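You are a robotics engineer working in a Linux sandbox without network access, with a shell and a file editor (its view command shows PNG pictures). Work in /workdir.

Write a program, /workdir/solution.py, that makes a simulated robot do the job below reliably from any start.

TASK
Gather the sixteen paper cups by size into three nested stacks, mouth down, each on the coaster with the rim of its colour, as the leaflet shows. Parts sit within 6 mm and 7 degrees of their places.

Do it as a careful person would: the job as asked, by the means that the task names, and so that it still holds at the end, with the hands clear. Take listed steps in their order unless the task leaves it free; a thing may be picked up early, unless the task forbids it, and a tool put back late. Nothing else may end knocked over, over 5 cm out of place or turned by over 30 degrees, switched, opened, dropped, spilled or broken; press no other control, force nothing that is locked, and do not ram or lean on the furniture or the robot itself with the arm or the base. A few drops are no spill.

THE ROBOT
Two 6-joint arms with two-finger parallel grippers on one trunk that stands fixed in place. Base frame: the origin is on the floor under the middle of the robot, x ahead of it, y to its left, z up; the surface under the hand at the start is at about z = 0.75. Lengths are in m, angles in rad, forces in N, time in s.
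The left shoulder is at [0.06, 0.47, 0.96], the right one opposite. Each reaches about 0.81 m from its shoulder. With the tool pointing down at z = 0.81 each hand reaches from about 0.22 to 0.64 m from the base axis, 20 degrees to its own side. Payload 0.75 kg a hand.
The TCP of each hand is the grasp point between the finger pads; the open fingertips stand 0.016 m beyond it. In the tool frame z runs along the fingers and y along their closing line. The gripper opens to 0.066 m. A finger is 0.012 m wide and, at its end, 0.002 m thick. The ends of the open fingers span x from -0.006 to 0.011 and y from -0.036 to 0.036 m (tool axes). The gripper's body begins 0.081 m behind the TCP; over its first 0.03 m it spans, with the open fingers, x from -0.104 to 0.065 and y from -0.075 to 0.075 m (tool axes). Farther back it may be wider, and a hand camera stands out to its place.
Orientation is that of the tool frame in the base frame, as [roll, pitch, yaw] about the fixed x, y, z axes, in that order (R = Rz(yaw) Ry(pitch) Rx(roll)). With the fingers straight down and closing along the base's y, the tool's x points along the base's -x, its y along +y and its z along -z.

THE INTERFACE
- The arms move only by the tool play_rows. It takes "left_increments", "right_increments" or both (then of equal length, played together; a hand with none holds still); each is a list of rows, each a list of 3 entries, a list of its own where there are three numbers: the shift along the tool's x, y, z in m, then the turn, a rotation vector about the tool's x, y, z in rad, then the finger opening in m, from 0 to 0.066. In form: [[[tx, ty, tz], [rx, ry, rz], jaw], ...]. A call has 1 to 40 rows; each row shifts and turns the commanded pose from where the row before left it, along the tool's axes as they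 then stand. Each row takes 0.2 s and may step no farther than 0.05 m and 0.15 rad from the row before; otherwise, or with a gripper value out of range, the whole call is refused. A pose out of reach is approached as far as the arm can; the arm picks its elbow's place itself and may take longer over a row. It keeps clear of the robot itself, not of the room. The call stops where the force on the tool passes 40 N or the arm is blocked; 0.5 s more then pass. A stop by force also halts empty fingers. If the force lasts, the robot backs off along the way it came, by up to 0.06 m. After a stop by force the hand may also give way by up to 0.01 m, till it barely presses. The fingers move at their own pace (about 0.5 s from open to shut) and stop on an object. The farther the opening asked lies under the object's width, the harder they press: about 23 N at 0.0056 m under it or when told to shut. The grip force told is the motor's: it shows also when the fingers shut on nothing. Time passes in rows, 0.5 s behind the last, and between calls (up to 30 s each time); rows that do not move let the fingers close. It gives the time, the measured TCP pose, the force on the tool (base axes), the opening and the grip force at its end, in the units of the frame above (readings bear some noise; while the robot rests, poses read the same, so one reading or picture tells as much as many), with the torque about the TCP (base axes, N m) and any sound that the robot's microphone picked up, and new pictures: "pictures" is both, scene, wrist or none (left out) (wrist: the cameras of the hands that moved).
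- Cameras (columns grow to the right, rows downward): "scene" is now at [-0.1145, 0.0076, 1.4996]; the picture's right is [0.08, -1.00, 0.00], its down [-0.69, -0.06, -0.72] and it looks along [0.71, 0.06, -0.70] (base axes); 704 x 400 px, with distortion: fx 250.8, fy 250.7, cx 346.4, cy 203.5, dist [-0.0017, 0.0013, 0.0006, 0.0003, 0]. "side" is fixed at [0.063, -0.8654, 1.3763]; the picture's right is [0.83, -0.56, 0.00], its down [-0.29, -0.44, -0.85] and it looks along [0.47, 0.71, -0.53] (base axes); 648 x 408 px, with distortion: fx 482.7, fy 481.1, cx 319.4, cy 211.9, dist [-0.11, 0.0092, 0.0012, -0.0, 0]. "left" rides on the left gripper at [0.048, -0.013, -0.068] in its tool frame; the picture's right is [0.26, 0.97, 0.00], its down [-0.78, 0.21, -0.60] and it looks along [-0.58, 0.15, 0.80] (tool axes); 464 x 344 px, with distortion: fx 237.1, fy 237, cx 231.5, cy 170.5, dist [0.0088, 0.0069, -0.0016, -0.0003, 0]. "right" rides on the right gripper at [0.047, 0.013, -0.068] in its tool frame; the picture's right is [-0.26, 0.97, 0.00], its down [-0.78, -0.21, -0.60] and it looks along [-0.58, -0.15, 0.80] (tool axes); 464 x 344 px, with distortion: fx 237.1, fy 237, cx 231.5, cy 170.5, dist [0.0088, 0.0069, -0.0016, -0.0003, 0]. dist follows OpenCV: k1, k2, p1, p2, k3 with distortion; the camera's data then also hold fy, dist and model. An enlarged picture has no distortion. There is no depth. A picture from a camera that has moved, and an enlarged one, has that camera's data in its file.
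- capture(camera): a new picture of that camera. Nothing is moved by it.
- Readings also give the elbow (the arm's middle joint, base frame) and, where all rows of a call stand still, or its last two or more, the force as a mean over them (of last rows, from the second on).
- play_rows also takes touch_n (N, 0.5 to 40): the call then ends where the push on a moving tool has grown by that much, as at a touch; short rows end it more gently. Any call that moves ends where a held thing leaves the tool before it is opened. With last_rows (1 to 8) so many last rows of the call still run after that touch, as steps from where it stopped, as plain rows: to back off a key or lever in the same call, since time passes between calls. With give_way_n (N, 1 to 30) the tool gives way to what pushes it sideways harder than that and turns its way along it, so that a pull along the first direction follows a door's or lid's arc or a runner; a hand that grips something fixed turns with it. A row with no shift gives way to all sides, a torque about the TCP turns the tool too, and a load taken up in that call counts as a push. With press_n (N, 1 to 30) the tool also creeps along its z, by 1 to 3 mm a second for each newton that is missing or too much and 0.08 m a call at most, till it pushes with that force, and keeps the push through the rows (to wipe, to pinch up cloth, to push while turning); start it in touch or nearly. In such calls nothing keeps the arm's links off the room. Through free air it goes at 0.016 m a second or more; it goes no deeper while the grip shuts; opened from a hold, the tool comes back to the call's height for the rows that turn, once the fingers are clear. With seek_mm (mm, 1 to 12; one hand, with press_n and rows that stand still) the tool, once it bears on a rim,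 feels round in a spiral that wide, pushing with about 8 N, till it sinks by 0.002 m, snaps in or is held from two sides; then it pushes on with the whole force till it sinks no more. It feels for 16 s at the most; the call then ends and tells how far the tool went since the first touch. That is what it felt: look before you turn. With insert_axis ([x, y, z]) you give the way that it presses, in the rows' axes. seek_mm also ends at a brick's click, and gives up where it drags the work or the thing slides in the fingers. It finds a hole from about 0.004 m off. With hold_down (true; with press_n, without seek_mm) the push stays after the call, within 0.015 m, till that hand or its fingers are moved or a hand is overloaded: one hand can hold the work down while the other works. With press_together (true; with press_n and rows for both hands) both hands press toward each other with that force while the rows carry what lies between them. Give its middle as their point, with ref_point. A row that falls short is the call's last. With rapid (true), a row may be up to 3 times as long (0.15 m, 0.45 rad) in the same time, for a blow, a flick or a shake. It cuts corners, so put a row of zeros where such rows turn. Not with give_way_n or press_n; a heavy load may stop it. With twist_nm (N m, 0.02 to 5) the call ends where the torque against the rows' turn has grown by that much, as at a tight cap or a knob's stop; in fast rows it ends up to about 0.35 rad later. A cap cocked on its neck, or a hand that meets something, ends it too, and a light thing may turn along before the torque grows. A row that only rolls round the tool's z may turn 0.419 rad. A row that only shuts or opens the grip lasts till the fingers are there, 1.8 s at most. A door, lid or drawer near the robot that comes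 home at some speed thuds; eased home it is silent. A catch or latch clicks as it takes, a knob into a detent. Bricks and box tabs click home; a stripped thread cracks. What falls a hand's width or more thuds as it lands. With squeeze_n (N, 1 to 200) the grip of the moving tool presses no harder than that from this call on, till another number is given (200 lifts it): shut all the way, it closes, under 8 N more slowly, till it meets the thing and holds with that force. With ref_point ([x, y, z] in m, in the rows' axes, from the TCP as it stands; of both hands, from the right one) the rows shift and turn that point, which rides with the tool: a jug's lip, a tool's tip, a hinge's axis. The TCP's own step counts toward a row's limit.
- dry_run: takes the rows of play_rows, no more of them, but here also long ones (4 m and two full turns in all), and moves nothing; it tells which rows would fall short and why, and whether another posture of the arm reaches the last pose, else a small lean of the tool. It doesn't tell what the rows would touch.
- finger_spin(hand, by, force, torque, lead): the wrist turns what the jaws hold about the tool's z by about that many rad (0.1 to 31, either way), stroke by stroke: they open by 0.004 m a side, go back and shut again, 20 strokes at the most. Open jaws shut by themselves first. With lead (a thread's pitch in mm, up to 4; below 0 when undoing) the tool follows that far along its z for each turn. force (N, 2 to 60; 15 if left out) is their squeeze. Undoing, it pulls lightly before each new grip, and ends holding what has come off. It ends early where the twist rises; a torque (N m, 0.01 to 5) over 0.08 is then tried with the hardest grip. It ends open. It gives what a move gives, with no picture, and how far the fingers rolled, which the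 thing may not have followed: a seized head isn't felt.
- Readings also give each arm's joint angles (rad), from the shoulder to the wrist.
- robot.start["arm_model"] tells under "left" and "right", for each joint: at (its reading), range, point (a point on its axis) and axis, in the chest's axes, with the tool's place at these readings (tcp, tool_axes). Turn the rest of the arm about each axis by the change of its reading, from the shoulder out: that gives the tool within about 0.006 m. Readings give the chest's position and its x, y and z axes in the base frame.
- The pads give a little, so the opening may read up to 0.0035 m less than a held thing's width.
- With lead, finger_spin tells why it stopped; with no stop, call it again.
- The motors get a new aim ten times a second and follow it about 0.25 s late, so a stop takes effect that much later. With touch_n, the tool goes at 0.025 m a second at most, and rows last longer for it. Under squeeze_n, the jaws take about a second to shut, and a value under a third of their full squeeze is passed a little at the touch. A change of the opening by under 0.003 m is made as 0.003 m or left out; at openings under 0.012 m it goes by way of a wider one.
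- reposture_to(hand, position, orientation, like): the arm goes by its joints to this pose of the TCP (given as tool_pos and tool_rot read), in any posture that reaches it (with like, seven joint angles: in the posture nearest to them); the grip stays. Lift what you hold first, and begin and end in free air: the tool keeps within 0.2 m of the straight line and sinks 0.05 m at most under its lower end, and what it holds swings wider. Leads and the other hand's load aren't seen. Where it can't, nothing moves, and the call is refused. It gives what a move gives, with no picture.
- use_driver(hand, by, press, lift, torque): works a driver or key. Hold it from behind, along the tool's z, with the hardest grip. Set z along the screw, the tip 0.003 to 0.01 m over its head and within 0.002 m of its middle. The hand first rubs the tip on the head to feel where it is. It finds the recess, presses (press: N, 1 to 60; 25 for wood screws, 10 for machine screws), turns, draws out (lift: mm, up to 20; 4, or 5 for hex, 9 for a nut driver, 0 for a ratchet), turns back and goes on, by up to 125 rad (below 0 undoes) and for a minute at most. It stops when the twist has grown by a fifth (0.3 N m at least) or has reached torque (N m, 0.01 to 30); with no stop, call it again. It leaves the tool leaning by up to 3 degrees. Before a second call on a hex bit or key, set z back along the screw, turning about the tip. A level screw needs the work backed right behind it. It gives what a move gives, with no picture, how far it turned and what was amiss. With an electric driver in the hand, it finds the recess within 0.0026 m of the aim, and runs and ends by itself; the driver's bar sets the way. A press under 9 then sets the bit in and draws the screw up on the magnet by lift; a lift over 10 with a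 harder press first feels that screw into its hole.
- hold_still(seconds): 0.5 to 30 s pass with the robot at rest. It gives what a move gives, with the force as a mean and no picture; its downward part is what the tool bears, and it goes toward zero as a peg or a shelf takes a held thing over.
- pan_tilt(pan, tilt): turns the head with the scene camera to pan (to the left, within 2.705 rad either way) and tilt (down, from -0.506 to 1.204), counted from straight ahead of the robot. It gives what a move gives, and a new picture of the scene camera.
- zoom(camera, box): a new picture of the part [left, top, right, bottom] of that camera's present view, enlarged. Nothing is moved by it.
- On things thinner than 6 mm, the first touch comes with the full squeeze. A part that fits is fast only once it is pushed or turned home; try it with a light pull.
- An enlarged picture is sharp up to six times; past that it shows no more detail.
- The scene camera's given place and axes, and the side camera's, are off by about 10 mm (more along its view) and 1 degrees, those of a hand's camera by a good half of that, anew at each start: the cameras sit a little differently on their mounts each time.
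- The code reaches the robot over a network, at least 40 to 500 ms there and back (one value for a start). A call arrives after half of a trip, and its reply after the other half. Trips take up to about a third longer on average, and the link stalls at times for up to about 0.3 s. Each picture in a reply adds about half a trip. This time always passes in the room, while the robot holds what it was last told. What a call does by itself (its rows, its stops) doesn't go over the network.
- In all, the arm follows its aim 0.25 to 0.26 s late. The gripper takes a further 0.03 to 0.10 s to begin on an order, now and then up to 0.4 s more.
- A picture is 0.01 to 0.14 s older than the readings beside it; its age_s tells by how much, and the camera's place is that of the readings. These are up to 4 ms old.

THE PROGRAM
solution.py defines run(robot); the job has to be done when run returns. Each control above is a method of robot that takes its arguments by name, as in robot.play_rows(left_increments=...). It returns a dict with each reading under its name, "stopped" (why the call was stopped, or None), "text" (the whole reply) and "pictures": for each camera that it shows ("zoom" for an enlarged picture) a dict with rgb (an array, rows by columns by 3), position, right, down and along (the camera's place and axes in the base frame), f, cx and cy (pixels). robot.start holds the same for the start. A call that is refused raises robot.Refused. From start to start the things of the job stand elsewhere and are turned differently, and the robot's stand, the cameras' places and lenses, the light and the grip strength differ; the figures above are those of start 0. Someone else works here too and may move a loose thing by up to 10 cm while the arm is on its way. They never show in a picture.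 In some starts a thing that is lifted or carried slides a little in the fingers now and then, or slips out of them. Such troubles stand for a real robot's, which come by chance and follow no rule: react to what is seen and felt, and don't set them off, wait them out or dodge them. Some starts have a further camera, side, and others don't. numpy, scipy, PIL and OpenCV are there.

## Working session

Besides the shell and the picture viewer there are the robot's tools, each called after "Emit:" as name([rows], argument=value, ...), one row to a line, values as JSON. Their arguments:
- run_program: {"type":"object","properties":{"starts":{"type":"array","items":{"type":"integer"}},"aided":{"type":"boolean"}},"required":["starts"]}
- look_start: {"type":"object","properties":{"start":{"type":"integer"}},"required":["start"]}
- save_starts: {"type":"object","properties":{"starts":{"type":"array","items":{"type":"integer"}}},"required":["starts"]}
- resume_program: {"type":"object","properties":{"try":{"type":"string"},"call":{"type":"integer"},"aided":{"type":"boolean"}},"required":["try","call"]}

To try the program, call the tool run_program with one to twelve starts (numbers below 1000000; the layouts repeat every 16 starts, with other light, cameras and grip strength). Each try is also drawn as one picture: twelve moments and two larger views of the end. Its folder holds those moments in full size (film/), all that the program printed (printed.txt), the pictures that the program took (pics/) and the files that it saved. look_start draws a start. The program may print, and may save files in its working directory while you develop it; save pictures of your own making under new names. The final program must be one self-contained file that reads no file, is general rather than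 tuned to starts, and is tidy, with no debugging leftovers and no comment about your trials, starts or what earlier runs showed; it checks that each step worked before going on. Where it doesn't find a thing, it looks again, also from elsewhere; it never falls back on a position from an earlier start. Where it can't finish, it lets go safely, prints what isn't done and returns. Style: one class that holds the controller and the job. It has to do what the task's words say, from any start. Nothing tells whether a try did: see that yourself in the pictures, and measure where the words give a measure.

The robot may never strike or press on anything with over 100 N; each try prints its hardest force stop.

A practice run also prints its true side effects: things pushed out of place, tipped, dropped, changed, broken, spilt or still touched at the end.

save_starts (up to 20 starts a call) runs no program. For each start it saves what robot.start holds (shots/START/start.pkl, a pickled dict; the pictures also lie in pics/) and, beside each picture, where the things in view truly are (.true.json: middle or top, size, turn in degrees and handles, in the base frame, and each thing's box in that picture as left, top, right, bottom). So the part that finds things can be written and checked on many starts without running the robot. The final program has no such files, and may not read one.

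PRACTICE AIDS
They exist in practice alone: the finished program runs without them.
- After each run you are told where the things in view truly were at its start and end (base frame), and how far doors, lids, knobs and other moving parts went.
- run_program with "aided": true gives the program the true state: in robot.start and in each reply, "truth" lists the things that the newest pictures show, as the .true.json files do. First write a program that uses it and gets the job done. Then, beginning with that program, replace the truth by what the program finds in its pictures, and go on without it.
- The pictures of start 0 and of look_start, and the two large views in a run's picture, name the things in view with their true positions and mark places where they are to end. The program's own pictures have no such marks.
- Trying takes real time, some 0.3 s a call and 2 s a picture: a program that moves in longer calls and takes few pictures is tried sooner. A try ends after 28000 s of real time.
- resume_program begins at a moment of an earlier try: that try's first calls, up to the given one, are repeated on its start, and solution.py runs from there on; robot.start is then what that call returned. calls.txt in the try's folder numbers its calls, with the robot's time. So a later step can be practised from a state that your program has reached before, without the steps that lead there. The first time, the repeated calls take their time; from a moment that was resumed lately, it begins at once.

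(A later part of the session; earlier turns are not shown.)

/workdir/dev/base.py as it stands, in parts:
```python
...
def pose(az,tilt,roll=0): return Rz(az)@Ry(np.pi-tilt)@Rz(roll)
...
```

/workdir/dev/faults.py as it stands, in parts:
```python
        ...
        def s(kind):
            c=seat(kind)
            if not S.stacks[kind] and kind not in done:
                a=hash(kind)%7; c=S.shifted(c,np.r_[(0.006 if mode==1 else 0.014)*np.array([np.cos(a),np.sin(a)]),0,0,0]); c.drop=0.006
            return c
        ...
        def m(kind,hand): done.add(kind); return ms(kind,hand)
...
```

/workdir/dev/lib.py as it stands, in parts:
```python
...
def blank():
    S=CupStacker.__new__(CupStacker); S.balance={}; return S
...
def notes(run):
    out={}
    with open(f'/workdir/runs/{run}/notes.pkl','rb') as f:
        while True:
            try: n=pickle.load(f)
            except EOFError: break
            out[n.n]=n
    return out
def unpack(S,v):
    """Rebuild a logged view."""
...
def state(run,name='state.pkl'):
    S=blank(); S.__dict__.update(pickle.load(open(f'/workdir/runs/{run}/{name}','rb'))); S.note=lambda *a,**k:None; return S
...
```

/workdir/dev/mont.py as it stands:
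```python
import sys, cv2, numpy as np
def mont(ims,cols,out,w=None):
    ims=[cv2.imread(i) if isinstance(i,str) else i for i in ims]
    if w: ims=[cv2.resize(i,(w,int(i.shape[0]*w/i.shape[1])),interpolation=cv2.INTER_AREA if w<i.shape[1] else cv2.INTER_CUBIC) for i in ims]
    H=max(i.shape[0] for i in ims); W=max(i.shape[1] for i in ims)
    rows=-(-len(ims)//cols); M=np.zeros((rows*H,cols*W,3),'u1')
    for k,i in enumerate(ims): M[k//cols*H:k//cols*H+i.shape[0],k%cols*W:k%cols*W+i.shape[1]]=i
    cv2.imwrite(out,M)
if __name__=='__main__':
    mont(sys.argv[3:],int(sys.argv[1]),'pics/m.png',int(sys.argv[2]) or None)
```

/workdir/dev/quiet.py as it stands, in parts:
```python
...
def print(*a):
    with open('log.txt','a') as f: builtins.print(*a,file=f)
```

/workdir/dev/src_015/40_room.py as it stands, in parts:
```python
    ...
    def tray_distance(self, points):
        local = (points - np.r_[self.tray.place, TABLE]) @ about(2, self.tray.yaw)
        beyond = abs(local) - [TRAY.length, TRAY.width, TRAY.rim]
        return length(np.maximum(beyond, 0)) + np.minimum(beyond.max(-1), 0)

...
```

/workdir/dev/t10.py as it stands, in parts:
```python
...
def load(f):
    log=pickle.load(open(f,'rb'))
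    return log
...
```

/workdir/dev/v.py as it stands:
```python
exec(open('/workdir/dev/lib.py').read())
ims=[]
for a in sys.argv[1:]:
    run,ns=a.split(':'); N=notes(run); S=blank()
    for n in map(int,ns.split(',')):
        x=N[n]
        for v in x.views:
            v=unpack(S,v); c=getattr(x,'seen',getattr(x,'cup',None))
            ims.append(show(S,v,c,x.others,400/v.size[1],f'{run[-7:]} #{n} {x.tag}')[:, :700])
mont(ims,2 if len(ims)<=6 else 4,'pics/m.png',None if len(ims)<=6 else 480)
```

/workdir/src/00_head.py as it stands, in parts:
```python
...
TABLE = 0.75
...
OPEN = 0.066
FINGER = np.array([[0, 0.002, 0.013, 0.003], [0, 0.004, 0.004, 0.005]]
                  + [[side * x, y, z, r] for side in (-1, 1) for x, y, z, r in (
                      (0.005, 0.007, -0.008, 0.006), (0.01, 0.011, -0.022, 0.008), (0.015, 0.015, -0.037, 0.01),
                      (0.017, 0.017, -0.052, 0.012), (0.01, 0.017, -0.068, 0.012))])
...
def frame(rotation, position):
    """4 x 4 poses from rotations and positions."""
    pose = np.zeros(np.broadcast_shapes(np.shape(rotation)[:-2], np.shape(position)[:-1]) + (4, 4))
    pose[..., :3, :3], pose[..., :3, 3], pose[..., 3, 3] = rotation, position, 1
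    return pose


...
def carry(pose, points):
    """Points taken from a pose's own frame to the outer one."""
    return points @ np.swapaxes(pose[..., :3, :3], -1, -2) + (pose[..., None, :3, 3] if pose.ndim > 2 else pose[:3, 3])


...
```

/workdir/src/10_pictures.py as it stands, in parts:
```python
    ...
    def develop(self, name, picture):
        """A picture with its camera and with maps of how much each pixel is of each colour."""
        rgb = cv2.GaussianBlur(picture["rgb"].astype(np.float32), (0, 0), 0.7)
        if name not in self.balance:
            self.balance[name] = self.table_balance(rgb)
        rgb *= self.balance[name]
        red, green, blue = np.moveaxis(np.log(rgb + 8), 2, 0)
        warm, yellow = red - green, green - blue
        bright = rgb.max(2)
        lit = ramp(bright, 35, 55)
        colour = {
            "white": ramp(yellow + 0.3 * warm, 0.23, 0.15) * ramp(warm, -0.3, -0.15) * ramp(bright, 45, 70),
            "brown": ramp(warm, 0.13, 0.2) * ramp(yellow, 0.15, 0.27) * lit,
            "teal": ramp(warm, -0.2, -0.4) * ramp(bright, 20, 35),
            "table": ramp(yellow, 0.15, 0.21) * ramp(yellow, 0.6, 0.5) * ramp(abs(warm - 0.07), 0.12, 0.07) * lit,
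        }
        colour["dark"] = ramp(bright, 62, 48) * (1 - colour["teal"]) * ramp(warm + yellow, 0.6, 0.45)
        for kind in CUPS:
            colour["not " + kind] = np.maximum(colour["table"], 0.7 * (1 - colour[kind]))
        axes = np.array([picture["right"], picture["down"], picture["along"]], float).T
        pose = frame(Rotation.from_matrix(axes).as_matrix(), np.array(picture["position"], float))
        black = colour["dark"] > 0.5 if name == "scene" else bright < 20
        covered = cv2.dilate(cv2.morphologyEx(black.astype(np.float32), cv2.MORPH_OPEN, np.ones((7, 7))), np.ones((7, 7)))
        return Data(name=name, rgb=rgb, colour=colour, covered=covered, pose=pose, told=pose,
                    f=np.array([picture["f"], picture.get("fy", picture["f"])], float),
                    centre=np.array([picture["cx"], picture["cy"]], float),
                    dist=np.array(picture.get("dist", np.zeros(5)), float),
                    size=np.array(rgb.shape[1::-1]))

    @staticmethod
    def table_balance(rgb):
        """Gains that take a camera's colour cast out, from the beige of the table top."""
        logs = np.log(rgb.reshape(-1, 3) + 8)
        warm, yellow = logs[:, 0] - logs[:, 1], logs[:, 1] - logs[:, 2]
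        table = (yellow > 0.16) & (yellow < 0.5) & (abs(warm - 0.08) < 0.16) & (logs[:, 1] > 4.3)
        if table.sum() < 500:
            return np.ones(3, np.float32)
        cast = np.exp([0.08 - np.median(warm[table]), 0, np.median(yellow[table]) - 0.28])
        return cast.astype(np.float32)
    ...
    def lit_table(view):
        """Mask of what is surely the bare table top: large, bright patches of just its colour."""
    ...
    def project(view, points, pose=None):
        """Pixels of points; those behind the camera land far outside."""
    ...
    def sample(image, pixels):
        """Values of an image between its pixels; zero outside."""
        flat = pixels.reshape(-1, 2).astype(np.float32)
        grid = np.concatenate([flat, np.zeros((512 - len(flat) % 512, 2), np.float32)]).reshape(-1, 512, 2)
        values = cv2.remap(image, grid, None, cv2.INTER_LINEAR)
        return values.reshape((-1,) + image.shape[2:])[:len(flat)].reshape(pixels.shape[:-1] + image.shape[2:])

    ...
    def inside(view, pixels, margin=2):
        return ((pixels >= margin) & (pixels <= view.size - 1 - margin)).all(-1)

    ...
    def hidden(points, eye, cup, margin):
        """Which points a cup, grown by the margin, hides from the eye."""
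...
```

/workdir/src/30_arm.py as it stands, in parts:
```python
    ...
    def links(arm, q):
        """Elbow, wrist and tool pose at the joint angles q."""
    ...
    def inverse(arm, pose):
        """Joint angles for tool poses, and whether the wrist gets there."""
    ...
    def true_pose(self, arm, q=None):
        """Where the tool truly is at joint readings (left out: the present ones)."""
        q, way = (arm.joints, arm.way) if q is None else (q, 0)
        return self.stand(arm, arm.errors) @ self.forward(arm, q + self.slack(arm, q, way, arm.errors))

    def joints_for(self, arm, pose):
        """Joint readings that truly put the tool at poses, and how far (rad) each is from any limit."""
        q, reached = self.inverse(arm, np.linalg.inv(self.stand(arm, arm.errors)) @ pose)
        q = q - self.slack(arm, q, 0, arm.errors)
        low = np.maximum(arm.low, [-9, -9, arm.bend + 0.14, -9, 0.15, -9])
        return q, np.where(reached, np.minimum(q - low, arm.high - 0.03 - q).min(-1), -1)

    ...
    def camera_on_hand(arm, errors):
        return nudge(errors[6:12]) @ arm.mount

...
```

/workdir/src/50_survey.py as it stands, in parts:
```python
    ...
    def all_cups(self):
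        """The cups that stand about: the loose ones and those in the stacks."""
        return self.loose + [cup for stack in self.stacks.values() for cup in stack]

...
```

```bash
cd /workdir && head -c 600 runs/017_start43/calls.txt; echo; awk '$0 ~ /(49[0-9]|50[0-9]|147[0-9]|148[0-6])\.[0-9]/' runs/017_start43/calls.txt | cut -c1-160 | head -50; cat runs/017_start43/printed.txt | cut -c1-300 | head; python - <<'E'
exec(open('/workdir/dev/lib.py').read())
N=notes('017_start43'); S=state('017_start43','end.pkl')
for n in (35,91,95,99,100):
    x=N.get(n)
    if x is None: continue
    a=S.arms[1]; q,room=S.joints_for(a,x.tools[1]); e,w,t=S.links(a,q)
    print(n,x.tag,'tool',x.tools[1][:3,3],'z',x.tools[1][:3,2],'x',x.tools[1][:3,0],'q',q,'room',room,'wrist',w-a.shoulder,'elbow',e)
print(a.low,a.high)
E
python dev/v.py 017_start43:35,91,95
```

```text
1 0.8 s reposture_to
2 4.4 s play_rows
3 5.2 s reposture_to
4 10.3 s play_rows
5 11.4 s pan_tilt
6 11.7 s zoom
7 12.2 s zoom
8 12.5 s zoom
9 12.7 s zoom
10 13.0 s zoom
11 13.2 s zoom
12 16.8 s zoom
13 17.0 s zoom
14 17.3 s zoom
15 19.1 s zoom
16 19.7 s zoom
17 23.6 s play_rows
18 24.6 s play_rows
19 24.7 s capture
20 27.9 s play_rows
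21 29.0 s play_rows
22 29.1 s capture
23 34.0 s play_rows
24 35.1 s play_rows
25 35.2 s capture
26 37.6 s play_rows
27 38.7 s play_rows
28 38.8 s capture
29 41.9 s play_rows
30 43.0 s play_rows
31 43.1 s capture
32 46.1 s play_rows
33 47.3 s play_rows
34 47.4 s ca
342 490.2 s play_rows
343 492.4 s play_rows
344 493.7 s play_rows
345 494.7 s play_rows
346 494.9 s capture
347 495.1 s zoom
348 497.1 s play_rows
349 498.4 s play_rows
350 499.5 s play_rows
351 500.4 s reposture_to
352 502.1 s play_rows
353 504.8 s play_rows
354 505.8 s play_rows
355 506.0 s capture
890 1470.9 s play_rows
891 1472.2 s play_rows
892 1473.4 s play_rows
893 1474.4 s play_rows
894 1474.6 s capture
895 1474.8 s zoom
896 1477.1 s play_rows
897 1478.0 s reposture_to
898 1480.0 s play_rows
899 1484.7 s play_rows
900 1485.6 s reposture_to
901 1486.4 s play_rows
902 1486.5 s zoom
903 1486.9 s zoom
905 1494.0 s play_rows
906 1495.0 s play_rows
907 1495.2 s capture
908 1500.3 s play_rows
909 1501.1 s reposture_to
910 1501.3 s zoom
911 1506.4 s play_rows
912 1507.5 s play_rows
913 1507.6 s capture
1423 2491.2 s play_rows
1424 2492.1 s reposture_to
1425 2495.8 s play_rows
1426 2496.9 s play_rows
1427 2497.0 s capture
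1428 2500.9 s play_rows
1429 2501.8 s reposture_to
1430 2507.1 s play_rows
1431 2508.1 s play_rows
1432 2508.2 s capture
1968 3494.5 s play_rows
1969 3495.5 s play_rows
1970 3495.6 s capture
END mode 0 drops 4 {'white': (6, [0.4, -0.1, 0.0]), 'brown': (4, [-0.8, -0.1, 0.0]), 'teal': (5, [-1.6, 0.1, 0.0])} 2284 s
35 held tool [ 0.3697 -0.4143  0.8454] z [-0.0037 -0.5651 -0.825 ] x [-0.01    0.825  -0.5651] q [ 0.5128  0.339   2.0327 -0.5771  1.1838  2.424 ] room 0.6003300000000009 wrist [0.3178 0.179  0.0477] elbow [ 0.1959 -0.3935  1.223 ]
91 sight tool [ 0.3606 -0.316   0.8054] z [ 0.0013  0.6126 -0.7904] x [-0.0233  0.7902  0.6124] q [0.1357 0.354  2.2637 1.0808 0.7691 0.7806] room 0.6191095251465942 wrist [0.3071 0.0419 0.001 ] elbow [ 0.2185 -0.4484  1.2207]
95 sight tool [ 0.3708 -0.3161  0.8043] z [ 0.0262  0.6115 -0.7908] x [-0.0274 -0.7903 -0.6121] q [ 0.1337  0.367   2.2433  1.0971  0.7548 -2.3194] room 0.6048238340869828 wrist [ 0.3124  0.042  -0.    ] elbow [ 0.2219 -0.4482  1.2186]
99 sight tool [ 0.3722 -0.3058  0.8071] z [ 0.0317  0.3856 -0.9221] x [0.0708 0.9194 0.3869] q [0.302  0.305  2.1897 0.6749 0.614  1.3966] room 0.4639652507594274 wrist [0.3129 0.0975 0.0288] elbow [ 0.2003 -0.4263  1.2282]
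100 held tool [ 0.3725 -0.2929  0.8287] z [ 0.0334  0.3934 -0.9188] x [0.0783 0.9154 0.3948] q [0.335  0.255  2.1663 0.6289 0.6591 1.4984] room 0.5091106261536816 wrist [0.3128 0.1089 0.0497] elbow [ 0.186  -0.4262  1.2352]
[-3.0543 -1.8151  0.0349 -3.0543 -1.8326 -3.0543] [3.0543 1.2217 3.1067 3.0543 2.1991 3.0543]
```

View /workdir/pics/m.png

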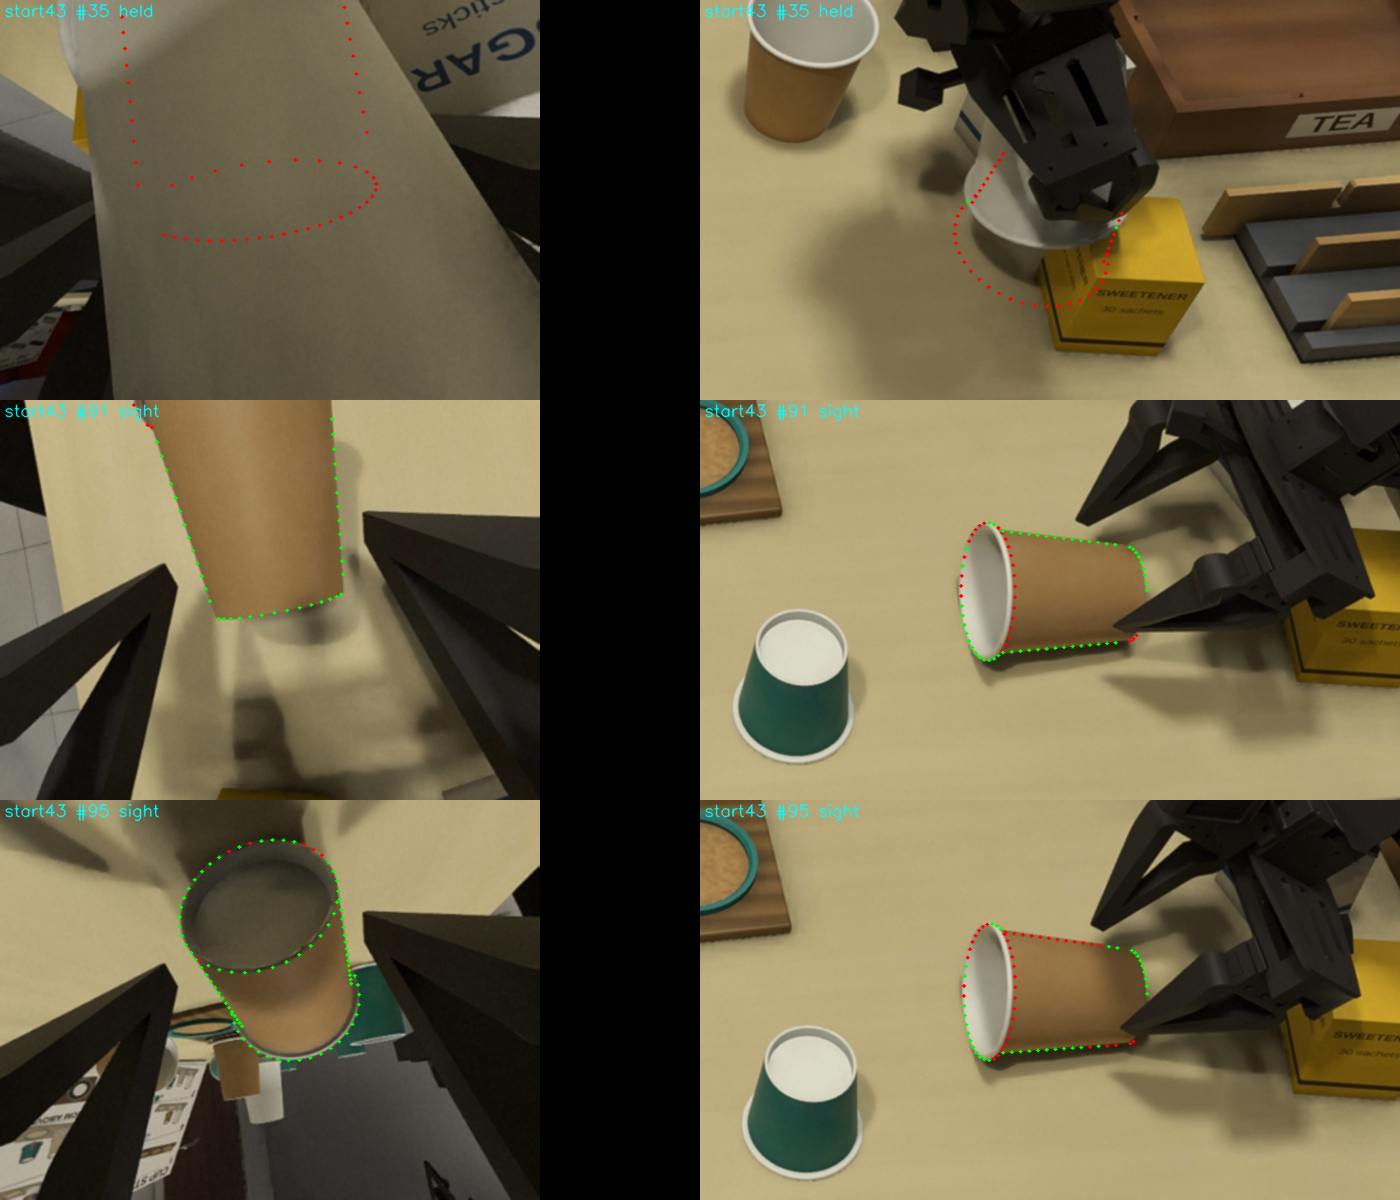

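```bash
cd /workdir && ls dev | tr '\n' ' '; ls runs/017_start43/pics | head -40 | tr '\n' ' '; cat > dev/t40.py <<'E'
exec(open('/workdir/dev/lib.py').read())
ims=[]
for run in sys.argv[1:]:
    S=state(run); N=notes(run); x=[n for n in N.values() if n.tag in('find','end')][0]
    v=unpack(blank(),x.views[0]); im=np.clip(v.rgb[...,::-1],0,255).astype('u1'); k=2
    im=cv2.resize(im,None,fx=k,fy=k,interpolation=cv2.INTER_CUBIC)
    C=S.clutter; h=C.solid.sum(2)
    for i,j in np.argwhere(h>0):
        if i<13: continue
        p=S.project(v,np.array([C.corner+C.cell*np.array([i,j,0])]))[0]
        cv2.circle(im,tuple(int(t) for t in p*k),2,(0,0,255) if h[i,j]>8 else (0,255,255) if h[i,j]>3 else (255,0,0),-1)
    ims.append(im)
mont(ims,1,'pics/m.png',None)
E
python dev/t40.py 017_start43
```

```text
a2.py a3.py a4.py a5.py base.py brief.sh clutter0.pkl clutter1.pkl clutter11.pkl clutter4.pkl clutter5.pkl clutter6.pkl cups0.pkl e1.py e2.py e3.py faults.py lib.py mont.py quiet.py rec.py src_015 stress.py t1.py t10.py t11.py t12.py t13.py t14.py t15.py t16.py t17.py t18.py t19.py t2.py t20.py t21.py t3.py t30.py t31.py t32.py t33.py t34.py t4.py t5.py t6.py t7.py t8.py t9.py v.py wrist0.pkl x1.py x2.py x3.py x4.py x5.py x6.py x7.py x8.py 000_left.json 000_left.png 000_right.json 000_right.png 000_scene.json 000_scene.png 000_side.json 000_side.png 007_scene.json 007_scene.png 008_zoom.json 008_zoom.png 009_zoom.json 009_zoom.png 010_zoom.json 010_zoom.png 011_zoom.json 011_zoom.png 012_zoom.json 012_zoom.png 013_zoom.json 013_zoom.png 014_zoom.json 014_zoom.png 016_zoom.json 016_zoom.png 017_zoom.json 017_zoom.png 018_zoom.json 018_zoom.png 019_zoom.json 019_zoom.png 023_left.json 023_left.png 027_left.json 027_left.png 031_left.json 031_left.png 034_left.json 034_left.png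 
```

View /workdir/pics/m.png

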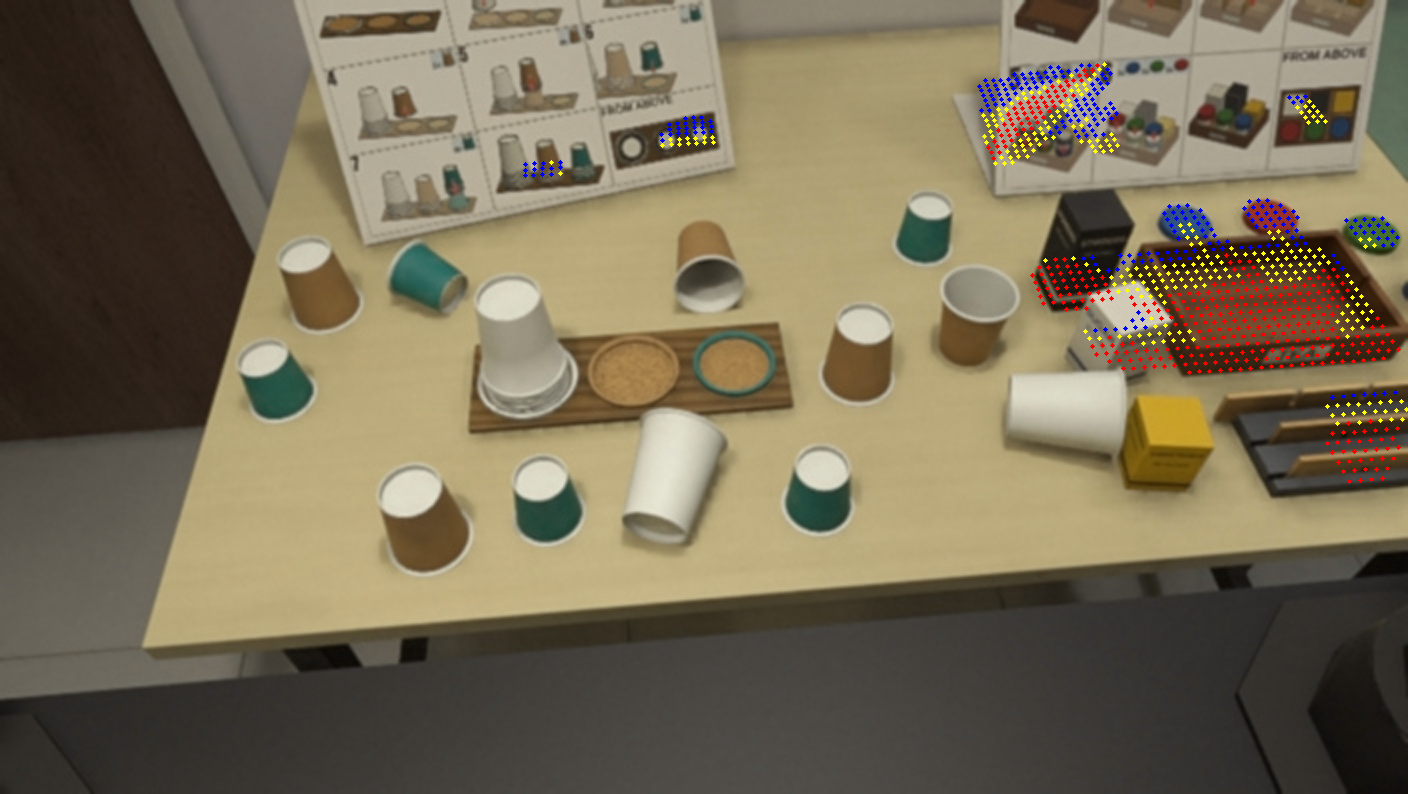

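```bash
cd /workdir && cat runs/017_start43/pics/023_left.json; ls runs/017_start43/pics | grep png | head -60 | tr '\n' ' '; cat > dev/clut.py <<'E'
exec(open('/workdir/dev/lib.py').read())
import json, os
def pic(path):
    j=json.load(open(path[:-4]+'.json')); j['rgb']=cv2.imread(path)[...,::-1].copy(); return j
def prep(run):
    """State after prepare, with the wide view and the hands' views of that phase."""
    S=state(run); files=sorted(glob.glob(f'/workdir/runs/{run}/pics/*.png'),key=lambda f:int(os.path.basename(f).split('_')[0]))
    files=[f for f in files if not os.path.basename(f).startswith('000')]
    first=[i for i,f in enumerate(files) if f.endswith('left.png')][0]
    sc=[i for i,f in enumerate(files[:first]) if f.endswith('scene.png')][-1]
    wide=S.develop('scene',pic(files[sc+1])); wide.pose=S.head.pose; views=[]
    for f in files[first:]:
        if f.endswith('zoom.png'): break
        arm=S.arms[f.endswith('right.png')]; v=S.develop(arm.name,pic(f))
        q=S.inverse(arm,v.told@np.linalg.inv(arm.mount))[0]
        shot=[s for s in arm.shots if abs(s.joints-q).max()<0.03]
        v.pose=shot[0].pose if shot else S.true_pose(arm,q)@S.camera_on_hand(arm,arm.errors); v.shot=bool(shot); v.file=f[-13:]
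        corners=np.vstack([FINGER[:,:3]+FINGER[:,3:]*w for w in np.vstack([np.eye(3),-np.eye(3)])]); corners=corners[corners[:,2]>-0.055]+[0,OPEN/2,0]
        for side in (-1,1):
            px=S.project(v,carry(v.pose@np.linalg.inv(S.camera_on_hand(arm,arm.errors)),corners*[1,side,1]))
            cv2.fillConvexPoly(v.covered,cv2.convexHull(px.round().astype(np.int32)),1)
        views.append(v)
    return S,wide,views
def overlay(S,v,k=2):
    im=cv2.resize(np.clip(v.rgb[...,::-1],0,255).astype('u1'),None,fx=k,fy=k,interpolation=cv2.INTER_CUBIC)
    C=S.clutter; h=C.solid.sum(2)
    for i,j in np.argwhere(h>0):
        if i<13: continue
        p=S.project(v,np.array([C.corner+C.cell*np.array([i,j,0])]))[0]
        cv2.circle(im,tuple(int(t) for t in p*k),max(1,int(k)),(0,0,255) if h[i,j]>8 else (0,255,255) if h[i,j]>3 else (255,0,0),-1)
    return im
def masked(S,v):
    im=np.clip(v.rgb[...,::-1],0,255).astype('u1'); m=S.lit_table(v)>0.5
    im[m]=(0.65*im[m]+0.35*np.array([255,0,255])).astype('u1'); cv2.putText(im,getattr(v,'file','')+('*' if getattr(v,'shot',0) else ''),(4,20),0,0.7,(0,255,0),2); return im
E
cat > dev/t41.py <<'E'
exec(open('/workdir/dev/clut.py').read())
S,wide,views=prep(sys.argv[1]); print(S.balance)
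mont([masked(S,v) for v in views],6,'pics/m.png',270)
E
python dev/t41.py 017_start43
```

```text
{"position": [0.3132, 0.1992, 1.0729], "right": [0.5023, 0.8644, -0.023], "down": [0.6449, -0.3567, 0.6759], "along": [0.576, -0.3544, -0.7367], "f": 237.1, "cx": 231.5, "cy": 170.5, "fy": 237.0, "dist": [0.0088, 0.0069, -0.0016, -0.0003, 0], "model": "radial", "age_s": 0.033}000_left.png 000_right.png 000_scene.png 000_side.png 007_scene.png 008_zoom.png 009_zoom.png 010_zoom.png 011_zoom.png 012_zoom.png 013_zoom.png 014_zoom.png 016_zoom.png 017_zoom.png 018_zoom.png 019_zoom.png 023_left.png 027_left.png 031_left.png 034_left.png 038_left.png 042_left.png 045_left.png 049_left.png 053_left.png 057_left.png 064_right.png 067_right.png 071_right.png 074_right.png 078_right.png 082_right.png 086_right.png 090_right.png 094_right.png 097_right.png 1003_right.png 1008_left.png 1013_right.png 1019_right.png 101_right.png 1020_zoom.png 1023_right.png 1024_zoom.png 1032_zoom.png 1033_zoom.png 1034_zoom.png 1037_right.png 1040_zoom.png 1043_right.png 1049_left.png 104_zoom.png 1054_right.png 1059_left.png 105_zoom.png 1064_left.png 1069_right.png 1074_left.png 1079_right.png 1086_right.png {'left': array([0.9455, 1.    , 0.9183], dtype=float32), 'right': array([0.9703, 1.    , 1.0402], dtype=float32), 'scene': array([0.9469, 1.    , 1.03  ], dtype=float32)}
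```

View /workdir/pics/m.png

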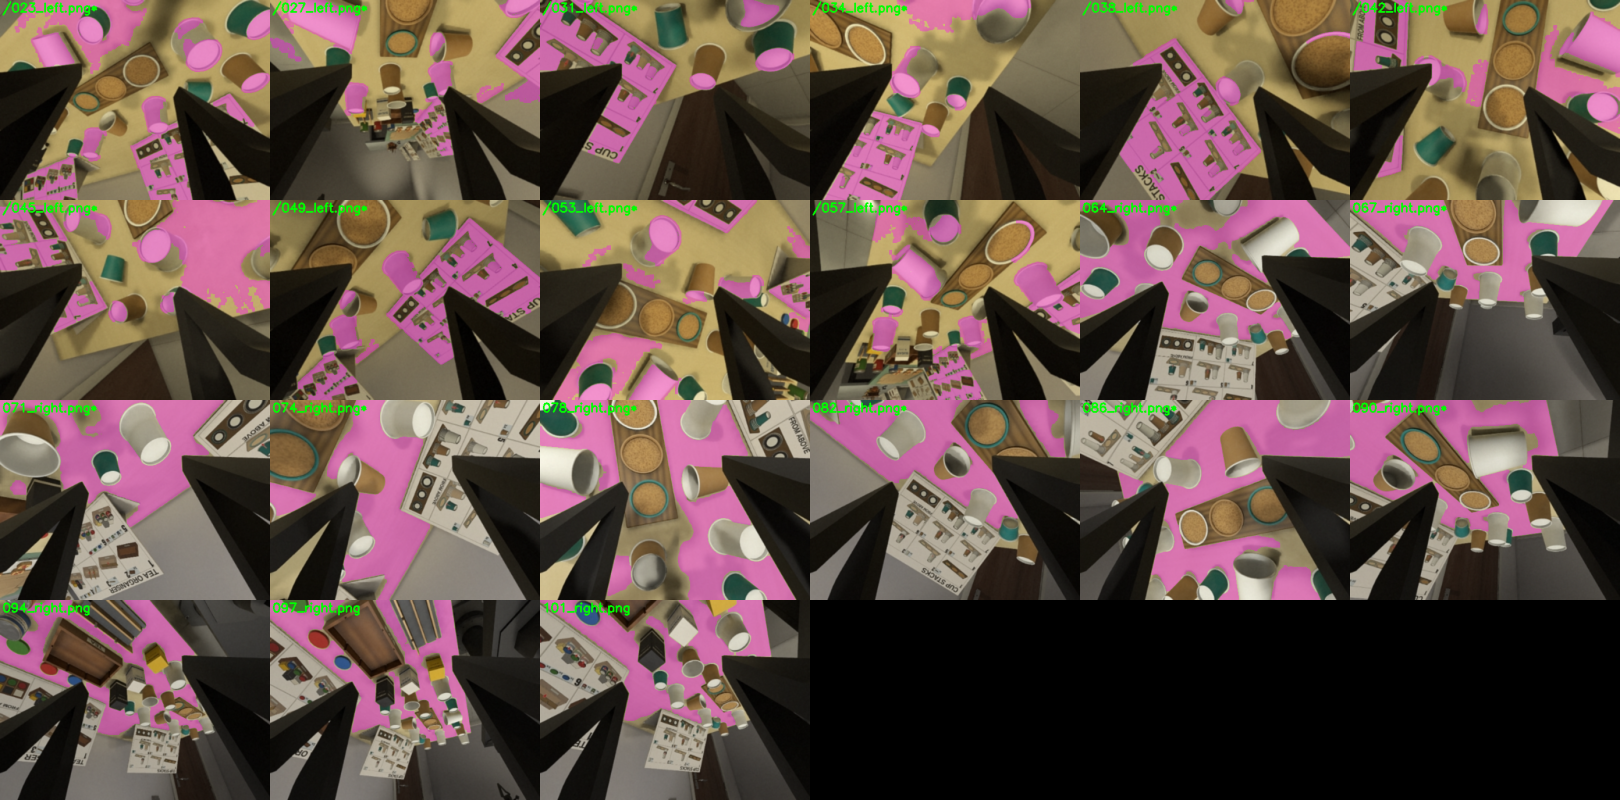

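```bash
cd /workdir && ls shots 2>/dev/null | tr '\n' ' '; ls runs | tr '\n' ' '; cat > dev/t42.py <<'E'
exec(open('/workdir/dev/clut.py').read())
runs=sorted(os.path.basename(r) for r in glob.glob('/workdir/runs/01[4-7]_*') if os.path.exists(r+'/state.pkl'))
G=np.stack(np.meshgrid(np.arange(0.28,0.62,0.005),np.arange(-0.3,0.3,0.005),[TABLE]),-1).reshape(-1,3)
out={}
for run in runs:
    try: S,wide,views=prep(run)
    except Exception as e: print(run,e); continue
    def tone(v):
        p=G[S.tray_distance(G)>0.02]
        for c in S.all_cups(): p=p[~S.hidden(p,v.pose[:3,3],c,0.012)]
        px=S.project(v,p); px=px[S.inside(v,px)&(S.sample(v.covered,px)<0.1)]
        L=np.log(S.sample(v.rgb,px)+8); return np.c_[L[:,0]-L[:,1],L[:,1]-L[:,2]]
    t=run
    for name,vs in (('scene',[wide]),('left',[v for v in views if v.name=='left' and v.shot]),('right',[v for v in views if v.name=='right' and v.shot])):
        m=np.median(np.vstack([tone(v) for v in vs]),0); t+=f'  {name} {m[0]:.3f} {m[1]:.3f} (gain {np.log(S.balance[name][0]):+.2f} {np.log(S.balance[name][2]):+.2f})'
    print(t)
E
python dev/t42.py
```

```text
0 1 10 11 12 13 14 15 2 3 4 5 6 7 8 9 001_start0 003_start0 004_start0 005_start0 005_start1 005_start11 005_start2 005_start3 005_start6 005_start7 005_start9 006_start3 007_start0 007_start1 007_start11 007_start6 008_start0 009_start0 009_start1 010_start2 010_start3 011_start0 011_start1 011_start11 011_start4 011_start5 011_start6 012_start0 012_start1 012_start2 012_start3 012_start4 012_start5 012_start6 012_start7 013_start10 013_start11 013_start12 013_start13 013_start14 013_start15 013_start8 013_start9 014_start0 014_start3 014_start6 014_start9 015_start16 015_start17 015_start18 015_start19 015_start20 015_start21 015_start22 015_start23 015_start24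 015_start25 015_start26 015_start27 016_start28 016_start29 016_start30 016_start31 016_start32 016_start33 016_start34 016_start35 016_start36 016_start37 016_start38 016_start39 017_start40 017_start41 017_start42 017_start43 017_start44 017_start45 017_start46 017_start47 017_start48 017_start49 017_start50 017_start51 014_start0  scene 0.084 0.298 (gain -0.06 -0.01)  left 0.077 0.271 (gain -0.01 -0.02)  right 0.081 0.284 (gain -0.00 -0.02)
014_start3  scene 0.086 0.299 (gain -0.01 +0.01)  left 0.076 0.269 (gain -0.01 -0.01)  right 0.082 0.290 (gain -0.01 -0.01)
014_start6  scene 0.084 0.299 (gain -0.05 +0.00)  left 0.077 0.272 (gain -0.04 -0.01)  right 0.080 0.283 (gain -0.01 -0.02)
014_start9  scene 0.083 0.299 (gain -0.01 -0.01)  left 0.078 0.277 (gain +0.00 -0.02)  right 0.078 0.286 (gain +0.01 -0.02)
015_start16  scene 0.080 0.279 (gain -0.05 +0.01)  left 0.079 0.267 (gain +0.00 -0.02)  right 0.077 0.271 (gain +0.02 -0.06)
015_start17  scene 0.085 0.291 (gain -0.02 +0.01)  left 0.078 0.269 (gain -0.01 +0.02)  right 0.087 0.291 (gain -0.04 +0.03)
015_start18  scene 0.077 0.276 (gain +0.07 -0.08)  left 0.078 0.269 (gain +0.00 -0.03)  right 0.078 0.275 (gain +0.05 -0.06)
015_start19  scene 0.082 0.297 (gain +0.00 -0.04)  left 0.077 0.281 (gain -0.01 -0.01)  right 0.086 0.292 (gain -0.04 -0.01)
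015_start20  scene 0.086 0.308 (gain -0.06 +0.01)  left 0.080 0.286 (gain -0.06 +0.03)  right 0.085 0.292 (gain -0.06 +0.03)
015_start21  scene 0.082 0.301 (gain -0.02 +0.01)  left 0.080 0.284 (gain -0.03 -0.01)  right 0.079 0.287 (gain +0.02 -0.04)
015_start22  scene 0.083 0.289 (gain -0.02 -0.02)  left 0.080 0.279 (gain -0.04 +0.03)  right 0.085 0.287 (gain -0.06 +0.02)
015_start23  scene 0.078 0.301 (gain +0.01 -0.04)  left 0.075 0.271 (gain +0.02 -0.02)  right 0.081 0.292 (gain -0.02 -0.01)
015_start24  scene 0.079 0.282 (gain +0.03 -0.05)  left 0.074 0.270 (gain +0.04 -0.06)  right 0.078 0.280 (gain +0.07 -0.07)
015_start25  scene 0.079 0.277 (gain +0.02 -0.05)  left 0.078 0.269 (gain +0.01 -0.04)  right 0.079 0.276 (gain -0.01 -0.05)
015_start26  scene 0.084 0.310 (gain -0.01 +0.03)  left 0.078 0.286 (gain -0.02 +0.05)  right 0.082 0.302 (gain +0.01 +0.03)
015_start27  scene 0.084 0.297 (gain -0.03 +0.01)  left 0.078 0.284 (gain -0.00 +0.01)  right 0.082 0.288 (gain -0.01 +0.02)
016_start28  scene 0.085 0.304 (gain -0.03 +0.03)  left 0.078 0.288 (gain -0.01 +0.03)  right 0.083 0.298 (gain -0.01 +0.05)
016_start29  scene 0.079 0.277 (gain +0.01 -0.07)  left 0.075 0.265 (gain +0.00 -0.04)  right 0.081 0.283 (gain -0.02 -0.05)
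016_start30  scene 0.080 0.292 (gain +0.01 -0.05)  left 0.076 0.271 (gain +0.01 -0.03)  right 0.085 0.293 (gain -0.02 -0.01)
016_start31  scene 0.079 0.288 (gain +0.03 -0.02)  left 0.080 0.280 (gain -0.03 +0.03)  right 0.084 0.294 (gain -0.03 +0.01)
016_start32  scene 0.085 0.302 (gain -0.04 +0.06)  left 0.077 0.274 (gain -0.02 -0.01)  right 0.085 0.297 (gain -0.04 +0.06)
016_start33  scene 0.082 0.293 (gain -0.02 -0.01)  left 0.078 0.279 (gain +0.01 -0.01)  right 0.081 0.288 (gain +0.00 -0.01)
016_start34  scene 0.081 0.301 (gain +0.01 -0.02)  left 0.075 0.274 (gain -0.00 -0.00)  right 0.083 0.291 (gain -0.05 +0.02)
016_start35  scene 0.083 0.298 (gain -0.02 +0.00)  left 0.074 0.270 (gain -0.00 +0.01)  right 0.082 0.289 (gain +0.01 +0.01)
016_start36  scene 0.077 0.286 (gain +0.02 -0.04)  left 0.078 0.270 (gain +0.02 -0.03)  right 0.078 0.285 (gain +0.03 -0.02)
016_start37  scene 0.085 0.300 (gain -0.04 -0.03)  left 0.080 0.280 (gain -0.02 -0.01)  right 0.086 0.294 (gain -0.06 +0.02)
016_start38  scene 0.079 0.291 (gain +0.02 -0.01)  left 0.074 0.270 (gain -0.00 +0.01)  right 0.081 0.291 (gain -0.01 +0.04)
016_start39  scene 0.086 0.297 (gain -0.04 +0.02)  left 0.075 0.278 (gain +0.02 -0.00)  right 0.085 0.292 (gain -0.02 +0.02)
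017_start40  scene 0.077 0.275 (gain +0.06 -0.08)  left 0.075 0.273 (gain +0.08 -0.06)  right 0.076 0.274 (gain +0.05 -0.05)
017_start41  scene 0.080 0.282 (gain -0.01 -0.04)  left 0.076 0.268 (gain +0.02 -0.08)  right 0.079 0.278 (gain +0.01 -0.06)
017_start42  scene 0.081 0.289 (gain -0.00 -0.05)  left 0.079 0.276 (gain -0.02 -0.03)  right 0.080 0.289 (gain -0.03 -0.05)
017_start43  scene 0.086 0.301 (gain -0.05 +0.03)  left 0.118 0.441 (gain -0.06 -0.09)  right 0.083 0.289 (gain -0.03 +0.04)
017_start44  scene 0.083 0.298 (gain -0.02 +0.04)  left 0.083 0.292 (gain -0.03 +0.05)  right 0.084 0.292 (gain -0.02 +0.05)
017_start45  scene 0.077 0.278 (gain +0.07 -0.07)  left 0.076 0.271 (gain -0.00 -0.00)  right 0.080 0.284 (gain +0.04 -0.05)
017_start46  scene 0.083 0.290 (gain +0.01 -0.04)  left 0.080 0.282 (gain -0.01 -0.01)  right 0.079 0.291 (gain -0.02 -0.02)
017_start47  scene 0.075 0.276 (gain +0.07 -0.08)  left 0.076 0.271 (gain +0.04 -0.05)  right 0.076 0.272 (gain +0.04 -0.10)
017_start48  scene 0.077 0.295 (gain +0.07 -0.03)  left 0.080 0.286 (gain -0.02 +0.03)  right 0.076 0.290 (gain +0.04 -0.02)
017_start49  scene 0.079 0.283 (gain +0.03 -0.03)  left 0.078 0.273 (gain +0.02 -0.01)  right 0.079 0.286 (gain +0.01 -0.02)
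017_start50  scene 0.076 0.279 (gain -0.02 -0.04)  left 0.075 0.274 (gain -0.01 -0.03)  right 0.076 0.282 (gain -0.00 -0.04)
017_start51  scene 0.082 0.295 (gain -0.01 -0.01)  left 0.077 0.283 (gain -0.01 +0.01)  right 0.075 0.281 (gain +0.10 -0.05)
```

```bash
cd /workdir && python - <<'E'
import re
p='src/10_pictures.py'; s=open(p).read()
old=s[s.index('        rgb = cv2.GaussianBlur(picture'):s.index('        red, green, blue = np.moveaxis(np.log(rgb + 8), 2, 0)')]
new='''        rgb = cv2.GaussianBlur(picture["rgb"].astype(np.float32), (0, 0), 0.7)
        axes = np.array([picture["right"], picture["down"], picture["along"]], float).T
        pose = frame(Rotation.from_matrix(axes).as_matrix(), np.array(picture["position"], float))
        view = Data(name=name, rgb=rgb, pose=pose, told=pose, size=np.array(rgb.shape[1::-1]),
                    f=np.array([picture["f"], picture.get("fy", picture["f"])], float),
                    centre=np.array([picture["cx"], picture["cy"]], float),
                    dist=np.array(picture.get("dist", np.zeros(5)), float))
        if name not in self.balance:
            self.balance[name] = self.table_balance(view)
        rgb *= self.balance[name]
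'''
s=s.replace(old,new)
s=s.replace('''        colour = {
            "white"''','''        colour = view.colour = {
            "white"''')
old=s[s.index('        axes = np.array([picture["right"]',s.index('colour["not " + kind]')):s.index('    @staticmethod\n    def lit_table')]
new='''        black = colour["dark"] > 0.5 if name == "scene" else bright < 20
        black = cv2.morphologyEx(black.astype(np.float32), cv2.MORPH_OPEN, np.ones((7, 7)))
        view.covered = cv2.dilate(black, np.ones((7, 7)))
        return view

    def table_balance(self, view):
        """Gains that take a camera's colour cast out, from the beige of the table top close to the robot."""
        ground = np.moveaxis(np.mgrid[0.28:0.58:0.003, -0.3:0.3:0.003, TABLE:TABLE + 1], 0, -1).reshape(-1, 3)
        red, green, blue = np.log(self.sample(view.rgb, self.project(view, ground)) + 8).T
        warm, yellow = red - green, green - blue
        table = (yellow > 0.16) & (yellow < 0.5) & (abs(warm - 0.08) < 0.16) & (green > 4.3)
        if table.sum() < 200:
            return np.ones(3, np.float32)
        cast = np.exp([0.08 - np.median(warm[table]), 0, np.median(yellow[table]) - 0.28])
        return cast.astype(np.float32)

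'''
s=s.replace(old,new); open(p,'w').write(s)
E
sed -n 1,48p src/10_pictures.py
cat > dev/t43.py <<'E'
exec(open('/workdir/dev/clut.py').read())
runs=sorted(os.path.basename(r) for r in glob.glob('/workdir/runs/01[4-7]_*') if os.path.exists(r+'/state.pkl'))
D=[]
for run in runs:
    old=state(run).balance; S=blank(); row=[]
    for name in ('left','right'): S.develop(name,pic(f'/workdir/runs/{run}/pics/000_{name}.png'))
    f=sorted(glob.glob(f'/workdir/runs/{run}/pics/*_scene.png'))[1]; S.develop('scene',pic(f))
    row=[np.log(S.balance[n]/old[n])[[0,2]] for n in ('scene','left','right')]; D.append(np.concatenate(row))
D=np.array(D); print(np.median(D,0)); dev=abs(D-np.median(D,0)).max(1)
for i in np.argsort(-dev)[:6]: print(runs[i],D[i])
E
python dev/t43.py; python -c "
import json; j=json.load(open('/workdir/shots/11/pics/'+sorted(f for f in __import__('os').listdir('/workdir/shots/11/pics') if 'scene.true' in f)[0])); print(type(j)); L=j if isinstance(j,list) else j[list(j)[0]]
for t in L:
    if 'cup' not in str(t.get('name',''))[:40] : print(str(t)[:230])"
```

```text
    # ---------------------------------------------------------------- pictures

    def develop(self, name, picture):
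        """A picture with its camera and with maps of how much each pixel is of each colour."""
        rgb = cv2.GaussianBlur(picture["rgb"].astype(np.float32), (0, 0), 0.7)
        axes = np.array([picture["right"], picture["down"], picture["along"]], float).T
        pose = frame(Rotation.from_matrix(axes).as_matrix(), np.array(picture["position"], float))
        view = Data(name=name, rgb=rgb, pose=pose, told=pose, size=np.array(rgb.shape[1::-1]),
                    f=np.array([picture["f"], picture.get("fy", picture["f"])], float),
                    centre=np.array([picture["cx"], picture["cy"]], float),
                    dist=np.array(picture.get("dist", np.zeros(5)), float))
        if name not in self.balance:
            self.balance[name] = self.table_balance(view)
        rgb *= self.balance[name]
        red, green, blue = np.moveaxis(np.log(rgb + 8), 2, 0)
        warm, yellow = red - green, green - blue
        bright = rgb.max(2)
        lit = ramp(bright, 35, 55)
        colour = view.colour = {
            "white": ramp(yellow + 0.3 * warm, 0.23, 0.15) * ramp(warm, -0.3, -0.15) * ramp(bright, 45, 70),
            "brown": ramp(warm, 0.13, 0.2) * ramp(yellow, 0.15, 0.27) * lit,
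            "teal": ramp(warm, -0.2, -0.4) * ramp(bright, 20, 35),
            "table": ramp(yellow, 0.15, 0.21) * ramp(yellow, 0.6, 0.5) * ramp(abs(warm - 0.07), 0.12, 0.07) * lit,
        }
        colour["dark"] = ramp(bright, 62, 48) * (1 - colour["teal"]) * ramp(warm + yellow, 0.6, 0.45)
        for kind in CUPS:
            colour["not " + kind] = np.maximum(colour["table"], 0.7 * (1 - colour[kind]))
        black = colour["dark"] > 0.5 if name == "scene" else bright < 20
        black = cv2.morphologyEx(black.astype(np.float32), cv2.MORPH_OPEN, np.ones((7, 7)))
        view.covered = cv2.dilate(black, np.ones((7, 7)))
        return view

    def table_balance(self, view):
        """Gains that take a camera's colour cast out, from the beige of the table top close to the robot."""
        ground = np.moveaxis(np.mgrid[0.28:0.58:0.003, -0.3:0.3:0.003, TABLE:TABLE + 1], 0, -1).reshape(-1, 3)
        red, green, blue = np.log(self.sample(view.rgb, self.project(view, ground)) + 8).T
        warm, yellow = red - green, green - blue
        table = (yellow > 0.16) & (yellow < 0.5) & (abs(warm - 0.08) < 0.16) & (green > 4.3)
        if table.sum() < 200:
            return np.ones(3, np.float32)
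        cast = np.exp([0.08 - np.median(warm[table]), 0, np.median(yellow[table]) - 0.28])
        return cast.astype(np.float32)

    @staticmethod
    def lit_table(view):
        """Mask of what is surely the bare table top: large, bright patches of just its colour."""
        red, green, blue = np.moveaxis(np.log(cv2.blur(view.rgb, (3, 3)) + 8), 2, 0)
        beige = (abs(green - blue - 0.32) < 0.11) & (abs(red - green - 0.07) < 0.08) & (red > 4.2) & (view.covered < 0.5)
[-0.0019  0.0063  0.0015 -0.0008 -0.0013  0.0061]
017_start43 [-0.0019  0.0062 -0.0328  0.1542 -0.0004  0.0022]
017_start40 [-0.0018  0.0014  0.0014  0.0015 -0.0209  0.0255]
014_start6 [-0.0008  0.0062  0.0046 -0.0194 -0.0001  0.002 ]
016_start38 [-0.0008  0.0046  0.0043 -0.0155  0.0011  0.0007]
015_start22 [-0.0008  0.0023  0.0033 -0.0154 -0.0007  0.0025]
017_start49 [ 0.001   0.0056  0.0014  0.0001 -0.0024  0.0178]Traceback (most recent call last):
  File "<string>", line 2, in <module>
    import json; j=json.load(open('/workdir/shots/11/pics/'+sorted(f for f in __import__('os').listdir('/workdir/shots/11/pics') if 'scene.true' in f)[0])); print(type(j)); L=j if isinstance(j,list) else j[list(j)[0]]
                                                            ~~~~~~~~~~~~~~~~~~~~~~~~~~~~~~~~~~~~~~~~~~~~~~~~~~~~~~~~~~~~~~~~~~~~~~~~~~~~~~~~~~~~~~~~~~^^^
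IndexError: list index out of range
```

Emit:
save_starts(starts=[1000,1001,1002,1003,1004,1005,1006,1007,1008,1009,1010,1011,1012,1013,1014,1015,1016,1017,1018,1019])

```text
shots/1000: start.pkl, 
shots/1001: start.pkl, 
shots/1002: start.pkl, 
shots/1003: start.pkl, 
shots/1004: start.pkl, 
shots/1005: start.pkl, 
shots/1006: start.pkl, 
shots/1007: start.pkl, 
shots/1008: start.pkl, 
shots/1009: start.pkl, 
shots/1010: start.pkl, 
shots/1011: start.pkl, 
shots/1012: start.pkl, 
shots/1013: start.pkl, 
shots/1014: start.pkl, 
shots/1015: start.pkl, 
shots/1016: start.pkl, 
shots/1017: start.pkl, 
shots/1018: start.pkl, 
shots/1019: start.pkl, 
```

```bash
cd /workdir && find shots/11 | head -20; python - <<'E'
import json,glob
f=[f for f in glob.glob('/workdir/shots/11/**/*.true.json',recursive=True) if 'scene' in f][0]
j=json.load(open(f)); print(type(j), list(j)[:5] if isinstance(j,dict) else len(j))
L=j if isinstance(j,list) else j.get('things',j)
for t in (L if isinstance(L,list) else L.items()):
    s=str(t)
    if 'cup' not in s[:40]: print(s[:210])
E
```

```text
shots/11
shots/11/start.pkl
shots/11/pics
shots/11/pics/000_scene.png
shots/11/pics/000_left.json
shots/11/pics/000_left.png
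shots/11/pics/000_scene.json
shots/11/pics/000_right.png
shots/11/pics/000_side.json
shots/11/pics/000_right.json
shots/11/pics/000_side.pngTraceback (most recent call last):
  File "<stdin>", line 2, in <module>
IndexError: list index out of range
```

```bash
cd /workdir && find shots/1011 start0 -type f | head -30; python - <<'E'
import pickle
s=pickle.load(open('/workdir/shots/1011/start.pkl','rb')); print(list(s))
E
```

```text
shots/1011/start.pkl
shots/1011/pics/000_scene.png
shots/1011/pics/000_left.json
shots/1011/pics/000_left.png
shots/1011/pics/000_scene.json
shots/1011/pics/000_right.png
shots/1011/pics/000_side.json
shots/1011/pics/000_right.json
shots/1011/pics/000_side.png
start0/pics/000_scene.png
start0/pics/000_left.json
start0/pics/000_left.png
start0/pics/000_scene.json
start0/pics/000_right.png
start0/pics/000_side.json
start0/pics/000_right.json
start0/pics/000_side.png
['stopped', 'text', 'time', 'left_tool_pos', 'left_tool_rot', 'left_contact_force', 'left_torque', 'left_gripper_width', 'left_gripper_force', 'left_joint angles', 'left_elbow', 'right_tool_pos', 'right_tool_rot', 'right_contact_force', 'right_torque', 'right_gripper_width', 'right_gripper_force', 'right_joint angles', 'right_elbow', 'chest position', 'chest axes', 'head pan, tilt', 'pictures', 'arm_model']
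```

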